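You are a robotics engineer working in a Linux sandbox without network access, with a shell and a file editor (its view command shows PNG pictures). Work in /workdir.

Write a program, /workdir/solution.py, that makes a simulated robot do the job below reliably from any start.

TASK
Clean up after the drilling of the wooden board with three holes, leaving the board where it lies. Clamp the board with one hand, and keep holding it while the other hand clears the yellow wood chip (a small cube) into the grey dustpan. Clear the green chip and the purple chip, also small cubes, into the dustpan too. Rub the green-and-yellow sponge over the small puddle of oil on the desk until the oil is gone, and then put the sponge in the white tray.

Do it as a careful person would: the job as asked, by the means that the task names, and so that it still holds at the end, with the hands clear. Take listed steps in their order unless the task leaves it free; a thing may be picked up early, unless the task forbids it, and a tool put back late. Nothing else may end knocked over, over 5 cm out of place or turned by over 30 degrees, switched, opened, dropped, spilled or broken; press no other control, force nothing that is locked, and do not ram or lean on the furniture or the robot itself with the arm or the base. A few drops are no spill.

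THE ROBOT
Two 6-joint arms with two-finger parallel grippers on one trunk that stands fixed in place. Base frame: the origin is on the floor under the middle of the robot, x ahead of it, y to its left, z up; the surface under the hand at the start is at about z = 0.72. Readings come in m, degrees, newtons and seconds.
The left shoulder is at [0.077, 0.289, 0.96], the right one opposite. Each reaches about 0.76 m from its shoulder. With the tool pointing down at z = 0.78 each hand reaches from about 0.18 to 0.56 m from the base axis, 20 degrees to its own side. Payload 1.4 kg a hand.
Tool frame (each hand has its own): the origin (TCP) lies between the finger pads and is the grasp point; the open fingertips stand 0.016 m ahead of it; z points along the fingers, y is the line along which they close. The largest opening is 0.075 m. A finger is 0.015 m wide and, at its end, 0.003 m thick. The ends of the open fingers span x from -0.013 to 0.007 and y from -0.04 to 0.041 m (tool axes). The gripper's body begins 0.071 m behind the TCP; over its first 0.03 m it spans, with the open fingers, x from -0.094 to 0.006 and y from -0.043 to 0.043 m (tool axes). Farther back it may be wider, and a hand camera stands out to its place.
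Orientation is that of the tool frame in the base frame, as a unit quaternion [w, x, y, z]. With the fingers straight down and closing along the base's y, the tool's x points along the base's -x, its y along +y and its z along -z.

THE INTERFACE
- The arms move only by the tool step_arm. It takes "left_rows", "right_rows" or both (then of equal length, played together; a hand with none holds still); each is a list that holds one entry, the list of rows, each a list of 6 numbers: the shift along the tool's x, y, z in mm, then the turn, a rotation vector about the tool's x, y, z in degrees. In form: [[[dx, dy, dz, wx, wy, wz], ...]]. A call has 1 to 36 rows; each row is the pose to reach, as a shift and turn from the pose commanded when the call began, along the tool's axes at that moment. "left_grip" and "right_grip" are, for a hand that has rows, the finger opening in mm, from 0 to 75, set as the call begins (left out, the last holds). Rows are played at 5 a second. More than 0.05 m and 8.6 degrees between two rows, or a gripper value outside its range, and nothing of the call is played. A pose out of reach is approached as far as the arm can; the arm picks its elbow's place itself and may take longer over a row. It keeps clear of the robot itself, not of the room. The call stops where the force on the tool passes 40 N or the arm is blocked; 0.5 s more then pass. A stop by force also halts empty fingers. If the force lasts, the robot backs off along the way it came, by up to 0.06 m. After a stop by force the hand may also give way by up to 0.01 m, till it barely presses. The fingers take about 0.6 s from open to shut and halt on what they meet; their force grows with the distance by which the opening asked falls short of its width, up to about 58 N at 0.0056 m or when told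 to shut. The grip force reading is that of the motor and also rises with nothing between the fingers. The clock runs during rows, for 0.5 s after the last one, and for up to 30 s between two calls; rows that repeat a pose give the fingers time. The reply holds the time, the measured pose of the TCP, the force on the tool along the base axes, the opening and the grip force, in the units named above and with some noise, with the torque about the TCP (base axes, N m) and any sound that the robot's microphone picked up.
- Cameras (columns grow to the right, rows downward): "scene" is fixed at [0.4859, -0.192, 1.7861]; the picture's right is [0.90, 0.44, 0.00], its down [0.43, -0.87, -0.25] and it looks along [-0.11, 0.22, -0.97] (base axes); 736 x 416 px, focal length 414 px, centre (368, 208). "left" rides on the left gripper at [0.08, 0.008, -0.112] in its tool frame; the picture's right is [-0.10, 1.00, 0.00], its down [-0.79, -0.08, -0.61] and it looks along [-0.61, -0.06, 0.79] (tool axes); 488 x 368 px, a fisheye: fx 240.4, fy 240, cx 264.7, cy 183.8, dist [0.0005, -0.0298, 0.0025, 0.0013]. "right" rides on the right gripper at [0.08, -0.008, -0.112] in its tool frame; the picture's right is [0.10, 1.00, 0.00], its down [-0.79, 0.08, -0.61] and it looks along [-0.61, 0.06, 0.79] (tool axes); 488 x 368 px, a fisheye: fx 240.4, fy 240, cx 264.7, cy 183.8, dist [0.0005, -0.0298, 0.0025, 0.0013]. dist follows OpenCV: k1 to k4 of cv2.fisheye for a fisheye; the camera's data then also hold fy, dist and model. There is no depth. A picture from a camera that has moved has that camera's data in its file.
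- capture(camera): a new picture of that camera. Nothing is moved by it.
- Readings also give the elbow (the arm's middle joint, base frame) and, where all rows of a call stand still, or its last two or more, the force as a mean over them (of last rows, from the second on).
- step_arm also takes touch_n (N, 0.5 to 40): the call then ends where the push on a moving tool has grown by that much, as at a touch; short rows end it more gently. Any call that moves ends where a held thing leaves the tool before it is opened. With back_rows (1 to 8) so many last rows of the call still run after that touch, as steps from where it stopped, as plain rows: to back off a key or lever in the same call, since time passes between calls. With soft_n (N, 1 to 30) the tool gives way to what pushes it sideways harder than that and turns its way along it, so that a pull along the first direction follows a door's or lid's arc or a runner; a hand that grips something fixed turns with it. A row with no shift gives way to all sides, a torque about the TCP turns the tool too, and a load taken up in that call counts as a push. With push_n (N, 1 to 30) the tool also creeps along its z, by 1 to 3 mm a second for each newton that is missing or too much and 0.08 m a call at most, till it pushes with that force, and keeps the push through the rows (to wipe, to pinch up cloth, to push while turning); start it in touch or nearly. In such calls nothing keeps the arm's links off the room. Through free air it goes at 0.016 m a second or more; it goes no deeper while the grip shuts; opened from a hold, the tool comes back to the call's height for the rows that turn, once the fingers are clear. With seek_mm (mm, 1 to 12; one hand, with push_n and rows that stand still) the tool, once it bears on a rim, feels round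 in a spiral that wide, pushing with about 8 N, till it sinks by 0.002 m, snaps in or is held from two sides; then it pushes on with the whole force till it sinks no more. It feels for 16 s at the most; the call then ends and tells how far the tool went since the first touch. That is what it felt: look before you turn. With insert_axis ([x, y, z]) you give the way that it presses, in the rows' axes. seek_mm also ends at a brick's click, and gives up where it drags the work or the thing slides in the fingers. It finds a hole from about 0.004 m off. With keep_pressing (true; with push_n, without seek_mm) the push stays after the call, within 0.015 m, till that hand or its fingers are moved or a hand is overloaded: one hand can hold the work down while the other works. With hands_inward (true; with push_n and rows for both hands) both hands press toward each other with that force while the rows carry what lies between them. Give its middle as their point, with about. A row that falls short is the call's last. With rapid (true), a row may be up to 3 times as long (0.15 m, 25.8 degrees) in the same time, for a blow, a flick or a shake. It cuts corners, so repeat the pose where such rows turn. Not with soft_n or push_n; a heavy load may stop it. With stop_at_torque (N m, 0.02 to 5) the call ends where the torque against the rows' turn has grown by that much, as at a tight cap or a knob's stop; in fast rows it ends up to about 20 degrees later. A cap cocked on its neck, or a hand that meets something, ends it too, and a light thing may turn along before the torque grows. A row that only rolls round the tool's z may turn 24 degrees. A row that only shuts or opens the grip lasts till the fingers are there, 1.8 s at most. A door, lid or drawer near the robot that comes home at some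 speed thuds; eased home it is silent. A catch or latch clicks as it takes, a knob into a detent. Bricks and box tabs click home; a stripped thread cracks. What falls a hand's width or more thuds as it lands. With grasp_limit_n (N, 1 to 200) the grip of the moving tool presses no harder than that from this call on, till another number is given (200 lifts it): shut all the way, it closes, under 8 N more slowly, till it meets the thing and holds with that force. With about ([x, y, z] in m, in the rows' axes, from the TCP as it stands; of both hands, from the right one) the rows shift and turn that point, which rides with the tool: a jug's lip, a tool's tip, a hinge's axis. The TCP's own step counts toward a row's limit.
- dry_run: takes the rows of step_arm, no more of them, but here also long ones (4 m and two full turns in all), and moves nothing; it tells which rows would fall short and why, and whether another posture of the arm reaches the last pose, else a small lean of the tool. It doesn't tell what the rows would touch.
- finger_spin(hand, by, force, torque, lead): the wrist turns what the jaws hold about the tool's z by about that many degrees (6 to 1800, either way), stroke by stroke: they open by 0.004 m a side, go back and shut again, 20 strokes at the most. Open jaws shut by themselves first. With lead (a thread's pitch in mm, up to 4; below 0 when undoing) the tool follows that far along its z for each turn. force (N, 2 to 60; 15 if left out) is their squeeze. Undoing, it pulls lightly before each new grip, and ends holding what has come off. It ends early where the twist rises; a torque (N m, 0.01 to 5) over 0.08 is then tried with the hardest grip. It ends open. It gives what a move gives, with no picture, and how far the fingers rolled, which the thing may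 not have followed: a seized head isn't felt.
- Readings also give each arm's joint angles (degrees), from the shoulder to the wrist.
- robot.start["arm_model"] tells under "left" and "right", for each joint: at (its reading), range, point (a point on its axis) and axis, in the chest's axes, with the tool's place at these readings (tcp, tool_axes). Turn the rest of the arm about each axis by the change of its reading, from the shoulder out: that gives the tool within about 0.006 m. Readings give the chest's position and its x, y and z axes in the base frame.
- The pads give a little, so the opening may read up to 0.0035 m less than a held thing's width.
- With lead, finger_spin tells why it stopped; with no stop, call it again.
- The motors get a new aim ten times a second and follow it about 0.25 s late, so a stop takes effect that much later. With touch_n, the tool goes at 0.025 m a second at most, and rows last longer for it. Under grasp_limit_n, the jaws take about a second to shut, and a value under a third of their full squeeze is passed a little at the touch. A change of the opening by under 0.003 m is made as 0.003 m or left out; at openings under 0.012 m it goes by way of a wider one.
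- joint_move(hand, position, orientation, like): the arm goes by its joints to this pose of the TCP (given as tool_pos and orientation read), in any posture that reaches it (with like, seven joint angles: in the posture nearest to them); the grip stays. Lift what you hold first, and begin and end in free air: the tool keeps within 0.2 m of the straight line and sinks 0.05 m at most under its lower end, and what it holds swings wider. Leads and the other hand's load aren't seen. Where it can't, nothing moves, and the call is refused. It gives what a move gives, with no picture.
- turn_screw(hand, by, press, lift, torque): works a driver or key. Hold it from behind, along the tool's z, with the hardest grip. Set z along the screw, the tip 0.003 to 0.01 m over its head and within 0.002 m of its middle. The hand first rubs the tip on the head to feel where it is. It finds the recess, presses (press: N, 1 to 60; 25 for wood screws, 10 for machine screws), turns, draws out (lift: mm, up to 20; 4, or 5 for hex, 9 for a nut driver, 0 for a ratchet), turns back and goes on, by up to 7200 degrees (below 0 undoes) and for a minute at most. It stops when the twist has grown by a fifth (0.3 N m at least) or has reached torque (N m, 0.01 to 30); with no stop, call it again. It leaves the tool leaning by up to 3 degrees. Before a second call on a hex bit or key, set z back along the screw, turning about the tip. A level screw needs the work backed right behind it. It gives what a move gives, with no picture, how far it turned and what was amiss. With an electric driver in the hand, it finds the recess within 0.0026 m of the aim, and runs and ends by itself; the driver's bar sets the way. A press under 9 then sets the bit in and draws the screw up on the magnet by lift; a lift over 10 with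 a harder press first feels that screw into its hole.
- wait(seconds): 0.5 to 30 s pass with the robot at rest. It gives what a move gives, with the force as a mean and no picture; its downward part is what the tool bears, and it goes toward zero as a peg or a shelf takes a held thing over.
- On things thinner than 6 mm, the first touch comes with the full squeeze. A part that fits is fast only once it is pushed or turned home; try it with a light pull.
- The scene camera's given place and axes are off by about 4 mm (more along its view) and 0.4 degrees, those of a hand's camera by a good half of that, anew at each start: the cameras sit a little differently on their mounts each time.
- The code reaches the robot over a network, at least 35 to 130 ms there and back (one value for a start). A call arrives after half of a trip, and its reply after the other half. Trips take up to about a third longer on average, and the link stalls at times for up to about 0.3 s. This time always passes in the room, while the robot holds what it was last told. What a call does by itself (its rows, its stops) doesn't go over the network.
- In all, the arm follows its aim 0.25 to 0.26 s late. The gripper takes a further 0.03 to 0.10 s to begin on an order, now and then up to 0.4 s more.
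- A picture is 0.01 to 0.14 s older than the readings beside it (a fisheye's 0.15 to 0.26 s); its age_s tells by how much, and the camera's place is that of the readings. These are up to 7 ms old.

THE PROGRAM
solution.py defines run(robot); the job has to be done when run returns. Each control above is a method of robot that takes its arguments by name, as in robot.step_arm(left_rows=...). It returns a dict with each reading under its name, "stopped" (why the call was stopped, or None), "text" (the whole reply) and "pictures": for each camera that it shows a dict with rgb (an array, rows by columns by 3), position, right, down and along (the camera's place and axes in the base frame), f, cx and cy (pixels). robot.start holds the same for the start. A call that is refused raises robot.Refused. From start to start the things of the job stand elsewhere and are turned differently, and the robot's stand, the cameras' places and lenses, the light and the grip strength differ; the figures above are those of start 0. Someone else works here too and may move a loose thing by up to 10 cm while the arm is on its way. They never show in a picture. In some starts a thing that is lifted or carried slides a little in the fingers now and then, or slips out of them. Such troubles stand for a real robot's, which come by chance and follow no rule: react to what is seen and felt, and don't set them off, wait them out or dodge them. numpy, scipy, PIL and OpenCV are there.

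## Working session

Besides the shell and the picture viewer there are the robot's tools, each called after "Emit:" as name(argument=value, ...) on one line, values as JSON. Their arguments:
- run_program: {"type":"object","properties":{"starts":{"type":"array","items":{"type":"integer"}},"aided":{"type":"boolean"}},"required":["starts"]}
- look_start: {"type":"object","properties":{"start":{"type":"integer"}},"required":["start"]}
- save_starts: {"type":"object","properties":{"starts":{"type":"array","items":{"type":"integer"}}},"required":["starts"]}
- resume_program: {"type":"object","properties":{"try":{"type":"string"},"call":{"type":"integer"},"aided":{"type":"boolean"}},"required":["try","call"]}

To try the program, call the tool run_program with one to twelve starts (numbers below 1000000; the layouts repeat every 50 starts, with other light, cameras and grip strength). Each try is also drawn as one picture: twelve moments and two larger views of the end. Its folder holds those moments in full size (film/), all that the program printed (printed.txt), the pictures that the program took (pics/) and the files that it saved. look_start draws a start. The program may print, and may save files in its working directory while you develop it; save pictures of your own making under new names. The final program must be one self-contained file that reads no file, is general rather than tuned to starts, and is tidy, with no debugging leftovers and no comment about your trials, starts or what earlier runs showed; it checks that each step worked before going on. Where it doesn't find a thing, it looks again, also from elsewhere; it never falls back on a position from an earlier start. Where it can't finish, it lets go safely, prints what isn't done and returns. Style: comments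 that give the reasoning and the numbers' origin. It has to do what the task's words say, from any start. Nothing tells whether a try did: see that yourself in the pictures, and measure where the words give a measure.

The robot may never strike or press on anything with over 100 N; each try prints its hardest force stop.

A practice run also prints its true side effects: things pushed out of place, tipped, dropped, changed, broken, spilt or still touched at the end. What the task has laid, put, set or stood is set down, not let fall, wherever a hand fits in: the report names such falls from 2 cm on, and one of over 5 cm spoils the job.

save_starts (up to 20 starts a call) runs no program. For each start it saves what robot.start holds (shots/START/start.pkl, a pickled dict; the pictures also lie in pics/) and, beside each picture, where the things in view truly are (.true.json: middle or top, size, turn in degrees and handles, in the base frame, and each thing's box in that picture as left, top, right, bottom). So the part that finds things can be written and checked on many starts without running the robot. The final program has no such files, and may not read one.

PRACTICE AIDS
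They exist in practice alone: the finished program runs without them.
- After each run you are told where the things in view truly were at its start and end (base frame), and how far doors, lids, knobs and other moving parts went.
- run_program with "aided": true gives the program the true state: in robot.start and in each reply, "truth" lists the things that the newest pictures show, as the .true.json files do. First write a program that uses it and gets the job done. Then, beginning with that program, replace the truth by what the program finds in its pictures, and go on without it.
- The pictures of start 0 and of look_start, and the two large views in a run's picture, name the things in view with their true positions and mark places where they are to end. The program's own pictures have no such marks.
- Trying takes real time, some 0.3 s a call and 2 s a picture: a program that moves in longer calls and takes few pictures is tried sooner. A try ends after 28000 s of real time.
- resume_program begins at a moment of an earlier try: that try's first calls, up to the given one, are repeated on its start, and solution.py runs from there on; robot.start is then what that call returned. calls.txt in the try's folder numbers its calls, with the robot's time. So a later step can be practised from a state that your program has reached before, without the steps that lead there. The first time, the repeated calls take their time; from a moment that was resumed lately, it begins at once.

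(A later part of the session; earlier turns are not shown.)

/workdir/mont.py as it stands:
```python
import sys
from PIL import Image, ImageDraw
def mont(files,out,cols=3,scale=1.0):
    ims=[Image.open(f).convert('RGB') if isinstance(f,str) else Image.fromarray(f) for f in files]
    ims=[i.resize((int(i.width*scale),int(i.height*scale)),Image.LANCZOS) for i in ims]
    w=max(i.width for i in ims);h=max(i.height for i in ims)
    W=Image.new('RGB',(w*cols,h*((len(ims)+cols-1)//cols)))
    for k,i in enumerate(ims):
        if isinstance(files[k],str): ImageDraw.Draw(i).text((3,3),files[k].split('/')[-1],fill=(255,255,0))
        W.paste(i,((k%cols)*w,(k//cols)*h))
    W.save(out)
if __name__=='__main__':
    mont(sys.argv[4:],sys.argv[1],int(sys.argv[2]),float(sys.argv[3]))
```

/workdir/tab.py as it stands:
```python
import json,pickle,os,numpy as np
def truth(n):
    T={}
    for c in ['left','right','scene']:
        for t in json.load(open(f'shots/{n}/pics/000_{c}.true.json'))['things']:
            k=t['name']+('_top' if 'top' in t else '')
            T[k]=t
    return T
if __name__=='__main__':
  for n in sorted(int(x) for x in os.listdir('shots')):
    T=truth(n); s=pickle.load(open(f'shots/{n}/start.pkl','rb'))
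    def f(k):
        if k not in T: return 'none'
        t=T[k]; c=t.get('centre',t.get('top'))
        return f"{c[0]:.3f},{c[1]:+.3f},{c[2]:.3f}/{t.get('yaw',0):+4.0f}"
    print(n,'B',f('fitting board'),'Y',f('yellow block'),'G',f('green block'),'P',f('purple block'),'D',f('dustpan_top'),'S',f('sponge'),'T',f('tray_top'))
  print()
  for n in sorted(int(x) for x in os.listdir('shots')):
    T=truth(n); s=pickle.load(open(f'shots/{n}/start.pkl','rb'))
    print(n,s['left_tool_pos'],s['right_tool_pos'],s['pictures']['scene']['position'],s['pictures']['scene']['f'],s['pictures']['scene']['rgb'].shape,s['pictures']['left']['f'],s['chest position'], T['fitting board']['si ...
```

View /workdir/v/m.png

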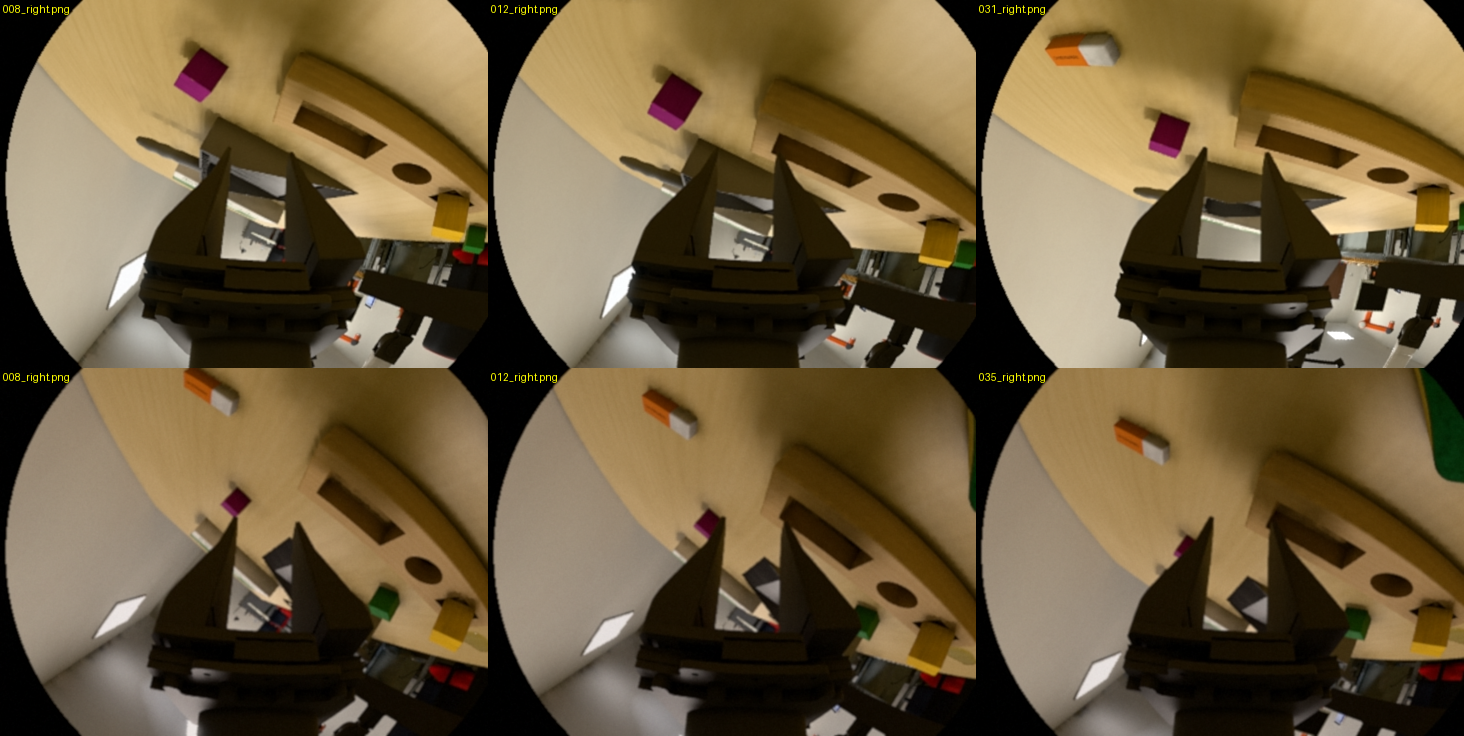

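```bash
cd /workdir && grep -v "capture" runs/042_start570/log.txt | sed -n 3,95p | cut -c1-175 | sed 's/ pan(.* yel/ yel/; s/ gre(.*//'
```

```text
survey boa(0.514 -0.036 0.720 305) yel(0.457 -0.076 0.746 79)
plan left yellow 7.4 3.7s pick 1.3 [ 0.446 -0.072  0.765] h-19 l55 c0 partner 2.1 [ 0.511 -0.069  0.751] h+35 l16 c20 gap 25
  [5] 19.5 r n26 at [ 0.514 -0.065  0.801] e [2.9 3.8 0. ] 0.0 F [ 2. -1.  0.] o 40.0 g 0.0  
sight board [-17.8  -4.5   0. ] -2.4 dz 0.4 tilt [-0.5 -1.5] share 1.00
  [7] 20.8 r n2 at [ 0.491 -0.074  0.802] e [-1.4 -0.7  1.7] 0.4 F [1. 1. 1.] o 40.0 g 0.1  
  [8] 22.2 r n3 at [ 0.49  -0.074  0.773] e [-2.3 -0.9 -2.4] 0.9 F [-4. -1.  2.] o 40.0 g 0.1  
sight board [ 2.  -3.4  0. ] -0.3 dz 0.3 tilt [-0.  -0.1] share 1.00
  [10] 23.3 r n1 at [ 0.495 -0.076  0.773] e [ 0.8  0.4 -2.6] 0.3 F [ 5.  2. -1.] o 40.0 g 0.0  
  [11] 24.5 r n2 at [ 0.497 -0.075  0.756] e [3.2 1.5 5.6] 0.7 F [1. 1. 1.] o 40.0 g 0.0  
  [12] 25.5 r n1 at [ 0.494 -0.077  0.75 ] e [-0.3 -0.2 -0.5] 0.1 F [-1. -0.  1.] o 40.0 g 0.0  
arrived board
  [13] 27.4 r n1 at [ 0.497 -0.078  0.752]  F [-4. -2.  3.] o 19.1 g 16.0 ['grasp_limit_n'] 
plan left yellow 6.1 0.5s pick 1.2 [ 0.433 -0.079  0.765] h-19 l55 c0 partner 0.0 [ 0.497 -0.078  0.752] h+32 l16 c22 gap 24
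  [15] 36.0 l n33 at [ 0.433 -0.077  0.817] e [0.4 2.  1.5] 0.3 F [-2.  3.  2.] o 60.0 g 0.0  
sight yellow [ -0.9 -36.7   0. ] 10.6 dz -20.5 tilt [ 0.1 -0.2] share 0.89
## Setback: as the left hand sees the yellow, it can't get there this way
RECOVER 1
  [19] 45.1 l n32 at [0.27  0.466 0.977] e [ 0.2 -4.1 -3.2] 0.1 F [ 0.  1. -1.] o 60.0 g 0.1  
survey boa(0.500 -0.072 0.720 305) yel(0.443 -0.112 0.746 79)
plan left yellow 13.1 4.5s pick 1.3 [ 0.432 -0.108  0.765] h-19 l55 c0 partner 7.4 [ 0.561 -0.062  0.751] h+35 l26 c20 gap 27
plan left yellow 9.3 4.1s pick 0.6 [ 0.445 -0.101  0.767] h-101 l45 c0 partner 6.9 [ 0.431 -0.153  0.764] h-70 l0 c50 gap 37
  [21] 55.0 r n1 at [ 0.495 -0.078  0.75 ]  F [-4. -2.  1.] o 40.9 g 0.0 ['grasp_limit_n'] 
  [22] 56.8 r n5 at [ 0.49  -0.076  0.798] e [-3.6  0.1 -2.6] 0.7 F [-1. -1. -3.] o 40.9 g 0.1  
  [24] 63.2 r n25 at [ 0.269 -0.473  0.982] e [-0.7 -2.7  1.7] 0.6 F [ 3. -2.  0.] o 40.9 g 0.0  
  [26] 69.9 r n27 at [ 0.562 -0.06   0.798] e [ 1.2  1.9 -3.1] 0.4 F [-8. -4.  0.] o 35.7 g 0.2  
sight board [-8.7 35.   0. ] -2.2 dz 0.1 tilt [-0.8 -1.8] share 1.00
  [28] 71.5 r n3 at [ 0.553 -0.029  0.801] e [ 0.3  0.3 -0.1] 0.1 F [-5. -2.  1.] o 35.7 g 0.0  
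  [29] 72.8 r n3 at [ 0.552 -0.03   0.778] e [-0.3 -0.2  2.4] 0.2 F [0. 1. 2.] o 35.7 g 0.0  
sight board [-0.7 -0.5  0. ] 0.0 dz 0.2 tilt [-0.3 -0.2] share 1.00
  [31] 74.3 r n3 at [ 0.551 -0.031  0.75 ] e [-0.5 -1.1 -1.2] 0.3 F [-7. -2.  2.] o 35.7 g 0.1  
arrived board
  [32] 76.3 r n1 at [ 0.553 -0.032  0.75 ]  F [-4. -1.  1.] o 14.8 g 17.7 ['grasp_limit_n'] 
plan left yellow 7.1 0.2s pick 2.0 [ 0.425 -0.079  0.765] h-26 l55 c0 partner 0.0 [ 0.553 -0.032  0.75 ] h+33 l26 c22 gap 28
  [34] 84.2 l n32 at [ 0.38  -0.058  0.802] e [-1.2  0.1  2.6] 0.1 F [ 0. -0.  3.] o 60.0 g 0.1  
sight yellow NONE 0.43028795345319687
## Setback: the left hand doesn't see the yellow
RECOVER 2
  [38] 92.8 l n30 at [0.271 0.469 0.98 ] e [ 1.2 -1.2  0.2] 0.4 F [ 2.  0. -1.] o 60.0 g 0.0  
survey boa(0.493 -0.044 0.720 305) pan(0.440 0.223 0.720 351) tra(0.277 -0.274 0.720 130) spo(0.428 -0.268 0.720 104)
survey boa(0.493 -0.044 0.720 305) pan(0.440 0.223 0.720 351) tra(0.277 -0.274 0.720 130) spo(0.428 -0.268 0.720 104)
  [41] 97.6 l n18 at [0.301 0.099 0.882] e [ 1.  -1.2  1.8] 0.7 F [-0.  1.  1.] o 60.0 g 0.1  
  [43] 102.1 l n18 at [0.271 0.473 0.981] e [1.4 2.9 1.2] 0.7 F [ 1. -1. -2.] o 60.0 g 0.1  
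plan left yellow 35.9 31.4s pick 22.6 [ 0.483 -0.17   0.748] h-34 l63 c30 partner 7.8 [ 0.505 -0.046  0.752] h+125 l25 c-10 gap 18
plan left yellow 12.3 3.6s pick 2.9 [ 0.502 -0.171  0.742] h-57 l40 c0 partner 6.9 [ 0.42  -0.118  0.764] h+130 l-0 c-50 gap 31
  [44] 133.0 r n1 at [ 0.551 -0.032  0.746]  F [-9. -3.  2.] o 36.0 g 0.0 ['grasp_limit_n'] 
  [45] 134.8 r n5 at [ 0.554 -0.027  0.805] e [2.7 3.4 4.6] 0.4 F [-1. -1. -2.] o 36.0 g 0.1  
  [47] 141.8 r n28 at [ 0.269 -0.472  0.981] e [-0.7 -1.7  0.9] 0.3 F [ 2. -1.  0.] o 36.0 g 0.0  
  [49] 148.5 r n27 at [ 0.417 -0.115  0.812] e [-2.9  2.7 -1.9] 0.7 F [ 1. -0.  2.] o 0.0 g 39.8  
sight board [-0.4 16.8  0. ] -6.7 dz 6.1 tilt [ 0.8 -0.2] share 0.38
  [51] 150.4 r n3 at [ 0.41  -0.094  0.806] e [-1.1 -1.5 -1. ] 0.5 F [-1. -2.  2.] o 0.0 g 39.0  
  [52] 151.7 r n3 at [ 0.411 -0.093  0.782] e [-0.3 -0.4 -0.7] 0.6 F [-2.  0.  4.] o 0.0 g 38.7  
sight board [ 1.2 -2.2  0. ] -1.1 dz 2.5 tilt [0.2 0.6] share 0.56
  [54] 153.5 r n3 at [ 0.413 -0.094  0.756] e [ 2.3 -1.   1.2] 0.1 F [-1. -2.  2.] o 0.0 g 39.1  
arrived board
  [55] 155.9 r n0 at [ 0.411 -0.094  0.753] BEAR lead [0.1 2.8 1.2 8.6 1.5 1.7] F [-1. -1.  9.] o 0.0 g 39.3  
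plan left yellow 4.8 0.1s pick 1.7 [ 0.502 -0.159  0.742] h-57 l40 c0 partner 0.0 [ 0.411 -0.094  0.753] h+123 l-2 c-49 gap 27
  [57] 165.4 l n40 at [ 0.5   -0.157  0.787] e [-2.1  1.9 -5.6] 0.7 F [ 3. -4. -0.] o 60.0 g 0.0  
sight yellow NONE None
RECOVER 3
  [61] 175.8 l n39 at [0.274 0.469 0.977] e [ 4.3 -1.1 -2.7] 1.3 F [6. 4. 3.] o 60.0 g 0.1  
survey boa(0.493 -0.033 0.720 305) yel(0.
plan left yellow 13.1 3.3s pick 1.3 [ 0.439 -0.076  0.765] h-42 l55 c0 partner 8.6 [ 0.54  -0.034  0.75 ] h+35 l28 c30 gap 29
plan left yellow 9.7 3.4s pick 1.0 [ 0.438 -0.077  0.765] h-34 l55 c0 partner 7.6 [ 0.577 -0.007  0.766] h+80 l50 c0 gap 49
  [63] 183.6 r n1 at [ 0.411 -0.094  0.753]  F [-2. -1.  9.] o 0.0 g 39.2 ['grasp_limit_n'] 
  [64] 185.6 r n5 at [ 0.413 -0.091  0.808] e [1.8 1.8 3.4] 0.9 F [ 2.  0. -3.] o 0.0 g 39.2  
  [66] 192.6 r n28 at [ 0.271 -0.468  0.984] e [0.6 1.9 4.2] 0.4 F [ 0.  1. -2.] o 0.0 g 39.2  
  [68] 199.7 r n29 at [ 0.579 -0.012  0.811] e [ 1.9 -5.1 -4.5] 0.6 F [-2. -2.  1.] o 0.0 g 39.5  
sight board [-4.8 -1.8  0. ] -0.3 dz 1.0 tilt [-0.5 -2.2] share 1.00
  [70] 200.8 r n1 at [ 0.573 -0.009  0.814] e [ 0.5 -0.  -0.9] 0.3 F [-3. -2.  1.] o 0.0 g 39.1  
  [71] 202.2 r n3 at [ 0.571 -0.009  0.79 ] e [-2.1  0.1  0.5] 0.1 F [-6. -3.  2.] o 0.0 g 39.5  
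sight board [-0.7 -0.4  0. ] 0.1 dz 1.9 tilt [-0.1 -0.4] share 1.00
  [73] 203.7 r n3 at [ 0.572 -0.01   0.763] e [ 0.6 -0.  -0.3] 0.1 F [-8. -2.  1.] o 0.0 g 39.3  
arrived board
  [74] 206.1 r n0 at [ 0.573 -0.008  0.76 ] BEAR lead [-0.2  3.7  2.5  4.3 -3.6 -0.3] F [-1.  0.  9.] o 0.0 g 39.2  
plan left yellow 2.7 0.2s pick 1.0 [ 0.434 -0.079  0.765] h-34 l55 c0 partner 0.0 [ 0.573 -0.008  0.76 ] h+80 l50 c3 gap 52
  [76] 213.7 l n30 at [ 0.392 -0.051  0.797] e [-0.9  0.7 -2.8] 0.6 F [0. 0. 2.] o 60.0 g 0.1  
sight yellow [  1.5 -27.2   0. ] -6.8 dz -18.8 tilt [2.6 1.4] share 0.76
  [78] 215.2 l n3 at [ 0.395 -0.077  0.819] e [ 0.3  0.3 -0. ] 0.3 F [ 0.  1. -2.] o 60.0 g 0.1  
  [79] 216.6 l n3 at [ 0.414 -0.091  0.801] e [-1.2 -0.  -0.1] 0.6 F [-3.  3.  2.] o 60.0 g 0.0  
sight yellow [ 2.3 -4.4  0. ] 30.5 dz 1.6 tilt [1.1 0.3] share 0.98
  [81] 217.6 l n1 at [ 0.419 -0.096  0.802] e [ 1.2 -0.9  1.9] 0.2 F [-2.  2.  2.] o 60.0 g 0.1  
  [82] 219.0 l n3 at [ 0.438 -0.106  0.782] e [-0.6  2.6 -0.7] 0.2 F [-3.  3.  2.] o 60.0 g 0.1  
arrived yellow
  [84] 222.1 l n1 at [ 0.438 -0.108  0.782]  F [ 1. -2.  1.] o 10.1 g 0.0 ['grasp_limit_n'] stopped in row 1 (left hand): the held thing left the tool; 
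## Setback: the left hand has missed the yellow
RECOVER 4
  [86] 224.3 l n1 at [ 0.438 -0.108  0.782]  F [ 0. -0.  0.] o 60.0 g 0.0 ['grasp_limit_n'] 
  [87] 226.0 l n5 at [ 0.397 -0.08   0.814] e [-0.8  1.6 -2.8] 0.5 F [ 4. -5. -4.] o 60.0 g 0.1  
  [89] 233.6 l n31 at [0.267 0.468 0.978] e [-2.6 -1.6 -2.2] 0.3 F [ 0. -0. -1.] o 60.0 g 0.1  
survey boa(0.492 -0.060 0.720 305) pan(0.439 0.207 0.720 351) tra(0.276 -0.289 0.720 130) spo(0.427 -0.283 0.720 104)
survey boa(0.492 -0.060 0.720 305) pan(0.439 0.207 0.720 351) tra(0.276 -0.289 0.720 130) spo(0.427 -0.283 0.720 104)
  [92] 238.3 l n18 at [0.302 0.101 0.88 ] e [2.  0.7 0.3] 0.6 F [-4.  4. -0.] o 60.0 g 0.1  
  [94] 242.7 l n18 at [0.273 0.471 0.976] e [ 3.   0.7 -3.6] 0.8 F [4. 2. 1.] o 60.0 g 0.1  
```

```bash
cd /workdir && cat dev.py; ls runs/042_start570/pics | grep png | tr '\n' ' '; grep -n "sight yellow" runs/042_start5{56,75,52,53,62,77,81}/log.txt | cut -c15-130
```

```text
import pickle,glob,json,time
from tab import truth
from mont import mont
np.set_printoptions(precision=3,suppress=True,linewidth=170)
def true_things(n):
    T=truth(n%50);o={}
    for k,t in (('yellow','yellow block'),('green','green block'),('purple','purple block'),('board','fitting board')):
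        o[k]=np.array(T[t]['centre'][:2]+[T[t]['foot_top_z'][0],np.radians(T[t]['yaw'])])
    for k,t in (('tray','tray_top'),('pan','dustpan_top')): o[k]=np.array(T[t]['top'][:2]+[DESK,np.radians(T[t]['yaw'])])
    c=np.array(T['sponge']['corners'])[:,:2];e=max((c[1]-c[0]+c[2]-c[3],c[2]-c[1]+c[3]-c[0]),key=np.linalg.norm)
    o['sponge']=np.array(T['sponge']['centre'][:2]+[DESK,np.arctan2(e[1],e[0])])
    return o
def draw(view,T,things,s=1):
    im=cv2.resize(view.rgb,None,fx=s,fy=s,interpolation=cv2.INTER_CUBIC)
    for n,p in things.items():
        E,_=outline(n,p,T[:3,3])
        for a,b in E:
            P=a+np.linspace(0,1,max(2,int(np.linalg.norm(b-a)/0.005)))[:,None]*(b-a)
            for u in view.project(apply(placed(p),P),T): cv2.circle(im,tuple(int(round(v)) for v in (u+0.5)*s-0.5),0 if s<2 else 1,(255,0,0),-1)
    return im
def loadpic(f):
    from PIL import Image
    p=json.load(open(f[:-4]+'.json')); p={k:(np.array(v) if isinstance(v,list) else v) for k,v in p.items()}; p['rgb']=np.array(Image.open(f).convert('RGB')); return p
def read_pose(r,hand):
    w,x,y,z=r[hand+'_orientation']; return pose(r[hand+'_tool_pos'],Rotation.from_quat([x,y,z,w]).as_matrix())
000_left.png 000_right.png 000_scene.png 004_scene.png 008_right.png 011_right.png 020_left.png 025_scene.png 035_right.png 038_right.png 045_left.png 050_scene.png 051_scene.png 053_left.png 065_right.png 068_right.png 074_left.png 079_scene.png 088_right.png 091_right.png 097_left.png 100_left.png 111_scene.png 112_scene.png 114_left.png 122_scene.png 126_left.png 130_left.png 136_right.png 140_right.png 153_right.png 155_scene.png 157_right.png 160_right.png 170_left.png 175_scene.png 178_left.png 181_left.png 188_left.png 195_left.png 197_scene.png 203_left.png 206_left.png 215_left.png 222_left.png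 224_scene.png 227_left.png 232_left.png 243_left.png 250_left.png 252_scene.png 254_right.png 258_right.png 273_scene.png 283_scene.png 285_right.png 287_right.png 293_right.png 295_scene.png 556/log.txt:20:sight yellow [  3.6 -35.1   0. ] 2.4 dz -30.6 tilt [3.9 0.1] share 1.00
556/log.txt:48:sight yellow [ 27.2 -32.7   0. ] 29.3 dz -29.9 tilt [4.6 0.5] share 1.00
556/log.txt:88:sight yellow [-11.2   9.8   0. ] 1.5 dz -26.2 tilt [2.  2.8] share 0.96
556/log.txt:93:sight yellow [ 2.5 -2.6  0. ] 6.4 dz -1.4 tilt [ 0.2 -0.6] share 0.94
556/log.txt:110:sight yellow [ 6.3 -8.1  0. ] 0.5 dz -11.5 tilt [-1.6  1.6] share 1.00
575/log.txt:20:sight yellow [  2.  -38.5   0. ] -24.8 dz 7.7 tilt [-2.5 -0.2] share 0.69
575/log.txt:45:sight yellow [-27.9  -6.1   0. ] -9.5 dz 11.2 tilt [-0.2 -2. ] share 0.74
575/log.txt:50:sight yellow [3.8 3.7 0. ] -4.2 dz 0.7 tilt [ 1.6 -1.9] share 0.91
575/log.txt:67:sight yellow [-15.9 -17.3   0. ] 6.0 dz 12.8 tilt [ 1.1 -1.2] share 1.00
552/log.txt:63:sight yellow [ 3.9 -3.8  0. ] 2.6 dz 2.5 tilt [-1.3 -1.9] share 1.00
552/log.txt:67:sight yellow [-0.5  0.7  0. ] 3.4 dz -1.0 tilt [-0.7  0.2] share 0.98
552/log.txt:84:sight yellow [1.7 1.7 0. ] 3.3 dz 5.9 tilt [ 0.1 -0. ] share 1.00
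553/log.txt:20:sight yellow [-7.1 -4.7  0. ] -4.4 dz 4.6 tilt [-1.  -0.1] share 1.00
553/log.txt:24:sight yellow [2.4 3.7 0. ] 3.2 dz -4.9 tilt [1.  0.1] share 0.77
553/log.txt:41:sight yellow [-8.3 -4.8  0. ] -2.2 dz 7.2 tilt [ 0.3 -0.8] share 1.00
562/log.txt:19:sight yellow [ -1.8 -13.4   0. ] -5.5 dz -7.9 tilt [-0.1  2.6] share 0.64
562/log.txt:23:sight yellow [-2.   7.9  0. ] 0.7 dz -4.0 tilt [0.8 5.1] share 0.71
562/log.txt:40:sight yellow [ 5.2 -3.2  0. ] -3.9 dz 0.1 tilt [-0.5 -0.1] share 1.00
577/log.txt:32:sight yellow [-3.   1.1  0. ] 3.7 dz 10.5 tilt [-2.  0.] share 1.00
577/log.txt:36:sight yellow [0.5 0.7 0. ] -3.1 dz -1.2 tilt [-0.3 -1.4] share 0.98
577/log.txt:54:sight yellow [-10.8   5.    0. ] 0.9 dz 5.5 tilt [-0.3 -1.3] share 1.00
581/log.txt:21:sight yellow [  5.1 -10.7   0. ] -0.9 dz -3.7 tilt [ 0.7 -0.1] share 0.95
581/log.txt:25:sight yellow [0.4 4.7 0. ] 2.8 dz -1.0 tilt [ 0.5 -1.2] share 0.98
581/log.txt:42:sight yellow [5.7 6.2 0. ] 1.0 dz 1.8 tilt [ 1.4 -0. ] share 1.00
```

```bash
cd /workdir && ls runs/042_start556/pics | grep left.png | head -5 | tr '\n' ' '; ls runs/042_start575/pics | grep left.png | head -4 | tr '\n' ' '; python3 mont.py v/m.png 4 0.9 runs/042_start570/pics/{020,045,097,100}_left.png $(ls runs/042_start556/pics/*left.png | sed -n '2,3p') $(ls runs/042_start575/pics/*left.png | sed -n '2,3p')
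```

```text
000_left.png 018_left.png 044_left.png 075_left.png 079_left.png 000_left.png 018_left.png 042_left.png 047_left.png 
```

View /workdir/v/m.png

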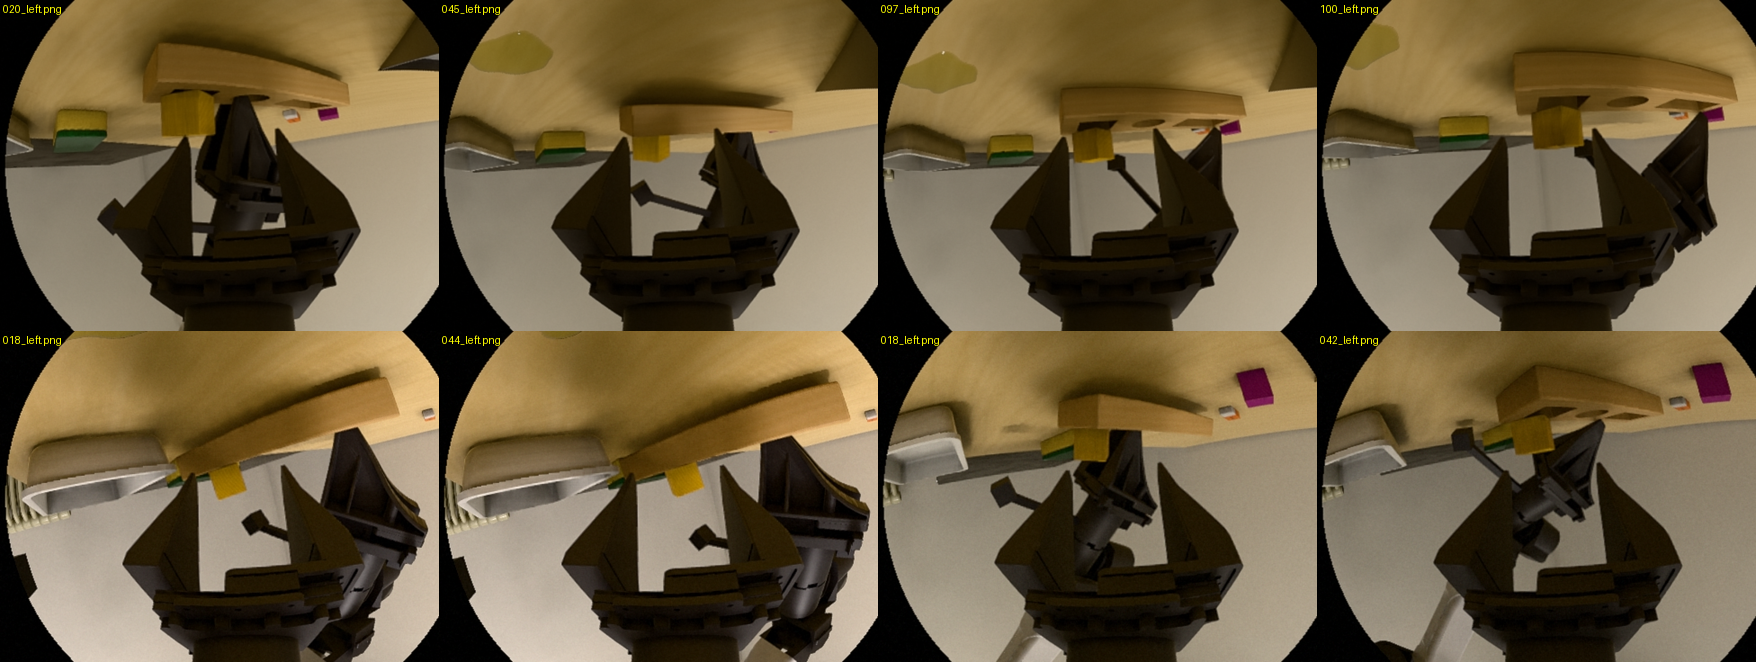

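```bash
cd /workdir && grep -v "capture" runs/042_start570/log.txt | sed -n 95,175p | grep -v "^  \[" | cut -c1-150 | sed 's/ pan(.* yel/ yel/; s/ gre(.*//'; echo; grep -v "capture" runs/042_start556/log.txt | sed -n 3,130p | grep -B1 "^sight\|^plan\|^##\|^arr" | grep -v "^--"| cut -c1-150 | sed 's/ pan(.* yel/ yel/; s/ gre(.*//'
```

```text
plan left yellow 27.9 6.1s pick 11.8 [ 0.516 -0.142  0.75 ] h-78 l50 c-10 partner 11.1 [ 0.459 -0.055  0.748] h+35 l57 c-20 gap 18
plan left yellow 11.6 3.2s pick 3.9 [ 0.514 -0.151  0.745] h-71 l45 c0 partner 6.9 [ 0.396 -0.097  0.766] h+73 l45 c-33 gap 47
plan right yellow 12.6 6.6s pick 0.4 [ 0.519 -0.173  0.744] h+94 l30 c0 partner 5.6 [0.563 0.001 0.752] h-55 l35 c0 gap 60
plan right yellow inf 6.4s None None
TEXT right_joint angles: [20.6, 56.6, 0.0, 58.1, 24.8, 45.0, -45.3]
## Setback: the right arm was stopped: it fell short
RECOVER 5
survey boa(0.487 -0.052 0.720 306) pan(0.439 0.207 0.720 351) tra(0.276 -0.289 0.720 130) spo(0.427 -0.284 0.720 104)
plan left yellow 20.5 3.9s pick 15.5 [ 0.45  -0.126  0.749] h-31 l57 c20 partner 1.6 [0.556 0.006 0.751] h-54 l11 c20 gap 28
plan left yellow 9.1 2.0s pick 3.4 [ 0.466 -0.125  0.748] h-54 l30 c0 partner 0.9 [ 0.391 -0.09   0.766] h+73 l45 c-33 gap 17
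plan right yellow 3.0 7.3s pick 0.9 [ 0.472 -0.135  0.747] h-39 l-15 c0 partner 0.5 [0.557 0.01  0.752] h-54 l30 c0 gap 57
sight board [ 4.7 -4.6  0. ] 2.3 dz -7.7 tilt [0.8 4. ] share 1.00
sight board [-0.4  0.6  0. ] 0.3 dz -1.5 tilt [0.5 0.2] share 1.00
arrived board
plan right yellow 3.5 3.6s pick 0.9 [ 0.476 -0.138  0.747] h-39 l-15 c0 partner 0.0 [0.557 0.008 0.76 ] h-51 l34 c3 gap 58
sight yellow [ 4.3 22.2  0. ] -5.0 dz 9.0 tilt [2.3 1.5] share 0.80
sight yellow [-0.4 -1.9  0. ] 1.1 dz -6.0 tilt [-1.4 -1.7] share 1.00
arrived yellow
put right yellow
sight yellow [-0.7 -1.   0. ] 0.7 dz -0.0 tilt [-0.7 -0.5] share 1.00
survey boa(0.493 -0.039 0.720 306) pan(0.446 0.220 0.720 351) tra(0.282 -0.276 0.720 130) spo(0.434 -0.271 0.720 104)
plan left yellow 1.1 5.0s pick 0.5 [0.296 0.026 0.743] h-51 l35 c0 partner 0.5 [ 0.417 -0.094  0.752] h+36 l30 c0 gap 63
sight board [-1.1  2.9  0. ] -0.9 dz 5.2 tilt [-0.6 -1.1] share 0.95
sight board [ 2.6 -1.5  0. ] -0.3 dz 0.8 tilt [-0.8 -0.3] share 0.92
arrived board
plan left yellow 1.3 0.2s pick 0.5 [0.297 0.027 0.743] h-51 l35 c0 partner 0.0 [ 0.416 -0.092  0.745] h+34 l30 c2 gap 65
sight yellow [-10.7 -46.2   0. ] 5.0 dz -9.9 tilt [0.9 1. ] share 0.99
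## Setback: the yellow has been moved
RECOVER 6
survey boa(0.492 -0.047 0.720 306) pan(0.445 0.212 0.720 351) tra(0.281 -0.285 0.720 130) spo(0.433 -0.279 0.720 104)
plan left yellow 2.5 5.0s pick 1.5 [ 0.29  -0.005  0.738] h-47 l40 c0 partner 0.0 [ 0.417 -0.094  0.752] h+36 l30 c0 gap 56
plan left yellow 2.5 0.2s pick 1.5 [ 0.29  -0.005  0.738] h-47 l40 c0 partner 0.0 [ 0.416 -0.092  0.745] h+35 l30 c2 gap 56
sight yellow [ -6.2 -16.1   0. ] -8.4 dz -10.9 tilt [2.1 0.3] share 1.00
sight yellow [-1.5  2.   0. ] 0.6 dz -0.2 tilt [1.2 0.8] share 1.00
arrived yellow
put left yellow
sight pan [5.2 4.7 0. ] 0.9 dz -3.3 tilt [0.2 2.7] share 0.60

survey boa(0.488 -0.172 0.720 342) yel(0.467 -0.238 0.746 24)
plan left yellow 9.4 5.3s pick 4.9 [ 0.456 -0.226  0.767] h-51 l60 c10 partner 0.2 [ 0.529 -0.127  0.752] h+72 l25 c10 gap 24
  [4] 19.9 r n23 at [ 0.534 -0.13   0.805] e [ 4.6 -2.   2.8] 0.4 F [-11.  -2.   0.] o 36.0 g 0.0  
sight board [-1.5  3.9  0. ] 0.3 dz -1.8 tilt [-0.1  2.9] share 1.00
  [8] 23.3 r n3 at [ 0.528 -0.123  0.779] e [0.3 0.5 0.7] 0.2 F [-2. -0.  2.] o 36.0 g 0.1  
sight board [-1.9 -0.6  0. ] -0.2 dz -1.4 tilt [0.1 0.7] share 0.98
  [10] 24.8 r n3 at [ 0.527 -0.124  0.755] e [ 0.8 -0.1  0. ] 0.4 F [-2. -0.  1.] o 36.0 g 0.2  
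arrived board
  [11] 27.2 r n1 at [ 0.528 -0.126  0.754]  F [0. 1. 1.] o 14.9 g 15.8 ['grasp_limit_n'] 
plan left yellow 10.8 0.5s pick 4.9 [ 0.453 -0.223  0.767] h-51 l60 c10 partner 0.0 [ 0.528 -0.126  0.754] h+72 l26 c6 gap 20
  [13] 37.1 l n39 at [ 0.419 -0.183  0.8  ] e [2.8 2.7 3.4] 0.2 F [-3.  5.  3.] o 59.9 g 0.0  
sight yellow [  3.6 -35.1   0. ] 2.4 dz -30.6 tilt [3.9 0.1] share 1.00
## Setback: as the left hand sees the yellow, it can't get there this way
survey boa(0.488 -0.197 0.720 342) yel(0.467 -0.263 0.746 24)
plan left yellow 16.6 4.2s pick 4.9 [ 0.456 -0.251  0.767] h-51 l60 c10 partner 6.6 [ 0.525 -0.169  0.752] h+72 l15 c10 gap 24
plan left yellow 10.4 2.6s pick 1.2 [ 0.462 -0.253  0.765] h-66 l55 c0 partner 6.7 [ 0.484 -0.301  0.766] h-30 l0 c35 gap 35
  [22] 68.1 r n22 at [ 0.526 -0.167  0.806] e [1.5 1.6 4.5] 0.7 F [4. 1. 1.] o 35.8 g 0.1  
sight board [ 1.5 27.5  0. ] -0.1 dz -0.8 tilt [-0.4  2.4] share 1.00
  [28] 73.7 r n1 at [ 0.526 -0.141  0.776] e [-0.8  0.  -2. ] 0.4 F [ 0. -0.  2.] o 35.8 g 0.0  
sight board [-0.8  0.6  0. ] -0.2 dz -1.4 tilt [0.2 0.9] share 0.94
  [30] 75.1 r n2 at [ 0.525 -0.141  0.752] e [-0.6 -0.4 -2.3] 0.4 F [5. 1. 0.] o 35.8 g 0.0  
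arrived board
  [31] 77.4 r n1 at [ 0.524 -0.142  0.748]  F [10.  2.  0.] o 16.0 g 15.3 ['grasp_limit_n'] 
plan left yellow 12.2 0.5s pick 4.9 [ 0.456 -0.229  0.767] h-51 l60 c10 partner 0.0 [ 0.524 -0.142  0.748] h+72 l16 c7 gap 21
  [33] 88.1 l n39 at [ 0.421 -0.189  0.797] e [1.2 2.6 0.5] 0.6 F [-2.  1.  2.] o 59.9 g 0.1  
sight yellow [ 27.2 -32.7   0. ] 29.3 dz -29.9 tilt [4.6 0.5] share 1.00
## Setback: the yellow has been moved
survey boa(0.495 -0.183 0.720 342) yel(0.501 -0.281 0.746 53)
plan left yellow 23.0 6.3s pick 10.5 [ 0.489 -0.27   0.765] h-45 l65 c10 partner 6.9 [ 0.518 -0.094  0.751] h-18 l5 c10 gap 19
plan left yellow 21.1 21.1s pick 10.5 [ 0.489 -0.27   0.765] h-45 l65 c10 partner 6.1 [ 0.547 -0.105  0.768] h-23 l15 c14 gap 25
plan right yellow 25.7 5.8s pick 1.1 [ 0.496 -0.291  0.766] h+61 l50 c0 partner 5.8 [ 0.493 -0.106  0.751] h-108 l40 c10 gap 104
  [43] 143.5 r n24 at [ 0.516 -0.092  0.801] e [-2.   1.7 -0. ] 0.1 F [-6. -2.  1.] o 35.8 g 0.1  
sight board [-10.4  17.7   0. ] -1.0 dz -3.5 tilt [-0.7  2.5] share 1.00
  [47] 147.0 r n2 at [ 0.512 -0.076  0.782] e [2.6 1.1 2.6] 0.7 F [-5. -2.  2.] o 35.8 g 0.0  
sight board [-1.9  0.3  0. ] -0.0 dz -0.1 tilt [-0.   0.7] share 1.00
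  [53] 152.2 r n1 at [ 0.507 -0.077  0.754] e [-0.8 -0.7 -1.1] 0.1 F [-3. -1.  1.] o 35.8 g 0.1  
arrived board
  [54] 154.2 r n1 at [ 0.508 -0.077  0.752]  F [1. 2. 2.] o 17.1 g 16.5 ['grasp_limit_n'] 
plan left yellow inf 1.2s None None
## Setback: the hand on the board is in the way
survey boa(0.485 -0.168 0.720 342) yel(0.491 -0.267 0.746 53)
plan left yellow 14.8 3.2s pick 9.6 [ 0.479 -0.255  0.765] h-45 l65 c10 partner 0.0 [ 0.518 -0.094  0.751] h-18 l5 c10 gap 21
plan left yellow 14.8 2.3s pick 9.6 [ 0.479 -0.255  0.765] h-45 l65 c10 partner 0.0 [ 0.518 -0.094  0.751] h-18 l5 c10 gap 21
plan right yellow 21.2 6.4s pick 1.1 [ 0.488 -0.273  0.764] h+61 l45 c0 partner 5.4 [ 0.483 -0.092  0.751] h-108 l35 c10 gap 83
plan right yellow 18.9 6.2s pick 1.9 [ 0.491 -0.263  0.773] h-45 l-0 c-10 partner 3.2 [ 0.425 -0.242  0.764] h-63 l63 c40 gap 41
plan left yellow 15.6 1.6s pick 9.6 [ 0.479 -0.255  0.765] h-45 l65 c10 partner 0.0 [ 0.508 -0.077  0.752] h-18 l8 c12 gap 21
  [58] 188.1 l n43 at [ 0.436 -0.216  0.789] e [-1.4  4.8 -1.3] 0.5 F [-4.  5.  2.] o 59.9 g 0.1  
sight yellow [-11.2   9.8   0. ] 1.5 dz -26.2 tilt [2.  2.8] share 0.96
  [62] 191.9 l n3 at [ 0.444 -0.229  0.804] e [-3.  -0.9  0.1] 0.3 F [-2.  4.  1.] o 59.9 g 0.1  
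sight yellow [ 2.5 -2.6  0. ] 6.4 dz -1.4 tilt [ 0.2 -0.6] share 0.94
  [65] 194.8 l n3 at [ 0.468 -0.249  0.793] e [-0.9  0.8  0.1] 0.2 F [-5.  6.  2.] o 59.9 g 0.0  
arrived yellow
  [70] 208.6 l n28 at [0.504 0.233 0.821] e [-2.7  1.  -2.8] 0.6 F [-1. -0.  1.] o 29.3 g 28.1  
sight pan [-2.9 -7.3  0. ] 0.1 dz -8.1 tilt [-1.6  5.1] share 0.47
  [77] 219.1 l n7 at [0.502 0.226 0.828] e [-1.   0.7 -4. ] 0.7 F [-0.  0. -2.] o 50.2 g 0.0  
sight yellow [ 6.3 -8.1  0. ] 0.5 dz -11.5 tilt [-1.6  1.6] share 1.00
  [84] 232.8 r n25 at [ 0.27  -0.469  0.982] e [-0.2  0.8  2.4] 0.3 F [ 3. -1.  0.] o 34.9 g 0.0  
plan left green 0.6 0.2s pick 0.4 [0.446 0.03  0.745] h+36 l20 c0 partner 0.0 [ 0.27  -0.469  0.982] h-20 l0 c0 gap 329
  [86] 239.6 l n26 at [0.447 0.029 0.798] e [ 1.  -0.7  2.3] 0.4 F [-2.  2.  2.] o 60.3 g 0.1  
sight green [  3.4 -16.3   0. ] -0.5 dz -0.9 tilt [0.6 0.5] share 1.00
  [90] 243.1 l n2 at [0.451 0.012 0.774] e [ 2.3 -1.1  2.6] 0.5 F [-0.  0.  1.] o 60.3 g 0.1  
sight green [-1.8  2.   0. ] -1.5 dz -2.0 tilt [1.9 1.3] share 1.00
  [96] 248.4 l n1 at [0.448 0.014 0.749] e [ 0.9 -1.6  0.9] 0.4 F [-2.  1.  1.] o 60.3 g 0.0  
arrived green
  [100] 257.7 l n18 at [0.509 0.291 0.824] e [2.  1.5 3.9] 0.5 F [ 0. -1.  2.] o 29.3 g 28.2  
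sight pan [ 3.9 -0.3  0. ] -1.5 dz -2.1 tilt [-2.3  2.9] share 0.84
  [108] 269.0 l n7 at [0.512 0.29  0.817] e [-1.2  0.  -5.4] 0.6 F [ 0.  0. -2.] o 50.4 g 0.1  
sight green [10.8  0.2  0. ] -4.2 dz 0.9 tilt [-0.5  0.6] share 0.84
survey boa(0.487 -0.176 0.720 341) yel(0.517
plan left purple 1.2 0.2s pick 1.0 [0.551 0.039 0.744] h+9 l30 c0 partner 0.0 [ 0.268 -0.469  0.982] h-20 l0 c0 gap 423
  [113] 280.9 l n30 at [0.554 0.042 0.791] e [ 2.1  2.9 -2.5] 0.1 F [1. 0. 0.] o 60.5 g 0.2  
sight purple [  3.  -15.5   0. ] -1.6 dz -8.6 tilt [0.7 0.3] share 1.00
```

```bash
cd /workdir && grep -v "capture" runs/042_start577/log.txt | sed -n 62,112p | cut -c1-330 | sed 's/ boa(.* pur/ pur/; s/ unseen.*//'
```

```text
  [60] 112.2 l n15 at [0.518 0.231 0.824] e [-0.3 -0.2  4. ] 0.3 F [1. 0. 1.] o 29.3 g 28.8  
sight pan [-0.1 -7.7  0. ] -0.0 dz 5.3 tilt [-1.8 -3.1] share 0.59
  [62] 114.0 l n2 at [0.518 0.222 0.815] e [-0.5 -1.2 -0.2] 0.3 F [-7.  1.  1.] o 29.3 g 28.8  
  [63] 116.0 l n6 at [0.519 0.224 0.752] e [ 1.   0.  -0.9] 0.5 F [-1. -1.  1.] o 29.3 g 28.6  
  [64] 118.4 l n9 at [0.52  0.224 0.742]  F [-2.  0.  5.] o 29.3 g 28.4 ['push_n'] 
  [66] 120.4 l n1 at [0.52  0.224 0.738]  F [-1. -1.  4.] o 50.5 g 0.1 ['grasp_limit_n'] 
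  [67] 122.6 l n7 at [0.517 0.223 0.808] e [-1.4 -0.8 -6.7] 0.6 F [ 0. -0. -2.] o 50.5 g 0.1  
sight green [ 0.8 -7.4  0. ] -1.7 dz 6.0 tilt [-0.7 -1.2] share 0.91
  [69] 127.3 l n19 at [0.268 0.469 0.982] e [-2.3 -1.1  2.1] 0.7 F [3. 2. 2.] o 50.5 g 0.1  
survey pur(0.739 0.078 0.720 50) yel(0.513 0.284 0.725 -91) gre(0.523 0.230 0.725 60)
plan left purple 9.2 0.1s pick 8.3 [0.723 0.09  0.745] h-40 l55 c10 partner 0.0 [ 0.27  -0.47   0.981] h-20 l1 c0 gap 495
plan right purple inf 0.0s None None
  [72] 134.9 l n30 at [0.723 0.088 0.792] e [ 0.6 -2.  -2.7] 0.4 F [ 3. -2.  1.] o 60.3 g 0.0  
sight purple [ 8.  -0.2  0. ] -1.3 dz 12.1 tilt [-1.  -1.7] share 1.00
## Setback: as the left hand sees the purple, it can't get there this way
RECOVER 1
  [76] 143.5 l n30 at [0.269 0.467 0.979] e [-1.3 -2.9 -1.4] 0.4 F [5. 4. 3.] o 60.3 g 0.1  
survey pur(0.745 0.078 0.720 50) yel(0.520 0.284 0.725 -91) gre(0.530 0.230 0.725 61)
plan left purple 12.0 0.1s pick 10.3 [0.729 0.09  0.745] h-40 l55 c10 partner 0.0 [ 0.27  -0.47   0.981] h-20 l1 c0 gap 495
plan right purple inf 0.0s None None
  [79] 151.2 l n30 at [0.726 0.09  0.794] e [-3.   0.5 -0.7] 0.6 F [-5.  1.  2.] o 60.3 g 0.0  
sight purple [ 1.8 -0.4  0. ] -1.7 dz 12.8 tilt [-1.  -1.7] share 1.00
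RECOVER 2
  [83] 159.7 l n30 at [0.269 0.469 0.983] e [-1.4 -1.3  2.6] 0.8 F [3. 1. 2.] o 60.3 g 0.0  
survey pur(0.747 0.078 0.720 50) yel(0.521 0.284 0.725 -91) gre(0.531 0.229 0.725 60)
plan left purple 13.3 0.2s pick 12.4 [0.727 0.093 0.749] h-48 l57 c20 partner 0.0 [ 0.269 -0.47   0.981] h-20 l1 c0 gap 495
plan right purple inf 0.0s None None
  [86] 167.5 l n30 at [0.722 0.09  0.794] e [-5.  -2.6 -5.7] 0.9 F [-8.  3.  2.] o 60.3 g 0.0  
sight purple [ 0.2 -0.4  0. ] -1.2 dz 13.4 tilt [-1.  -1.4] share 1.00
  [88] 168.6 l n1 at [0.73  0.092 0.788] e [ 1.8 -1.   2. ] 0.3 F [-3.  0.  1.] o 60.3 g 0.0  
  [89] 169.9 l n3 at [0.727 0.094 0.761] e [-1.3  0.9  0.3] 0.2 F [-8.  2.  3.] o 60.3 g 0.1  
sight purple [1.9 3.1 0. ] 0.1 dz -0.6 tilt [0.1 0. ] share 1.00
  [91] 171.4 l n3 at [0.73  0.096 0.736] e [-0.2 -0.3 -0.4] 0.5 F [-4.  1.  2.] o 60.3 g 0.0  
arrived purple
  [92] 175.6 l n1 at [0.732 0.097 0.734]  F [ 1. -1.  1.] o 0.0 g 43.5 ['grasp_limit_n'] 
  [93] 177.8 l n7 at [0.7   0.12  0.741] e [ 0.4 -1.1  4.3] 0.4 F [ 7. -1. -3.] o 0.0 g 44.3  
  [94] 179.8 l n1 at [0.7  0.12 0.74]  F [ 1. -1. -0.] o 60.0 g 0.1 ['grasp_limit_n'] 
DRAWN purple
  [95] 181.5 l n5 at [0.702 0.12  0.79 ] e [ 1.2 -0.1 -1.4] 0.5 F [ 6. -1. -2.] o 60.0 g 0.1  
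  [97] 188.3 l n27 at [0.269 0.465 0.983] e [-1.1 -5.4  2.6] 0.4 F [3. 1. 1.] o 60.0 g 0.1  
survey pur(0.763 0.061 0.720 63)
plan left purple inf 0.0s None None
plan right purple inf 0.0s None None
## Setback: no hand has a way to take the purple to the pan
RECOVER 3
survey pur(0.762 0.061 0.720 63)
plan left purple inf 0.0s None None
plan right purple inf 0.0s None None
RECOVER 4
survey pur(0.763 0.060 0.720 63)
plan left purple inf 0.0s None None
```

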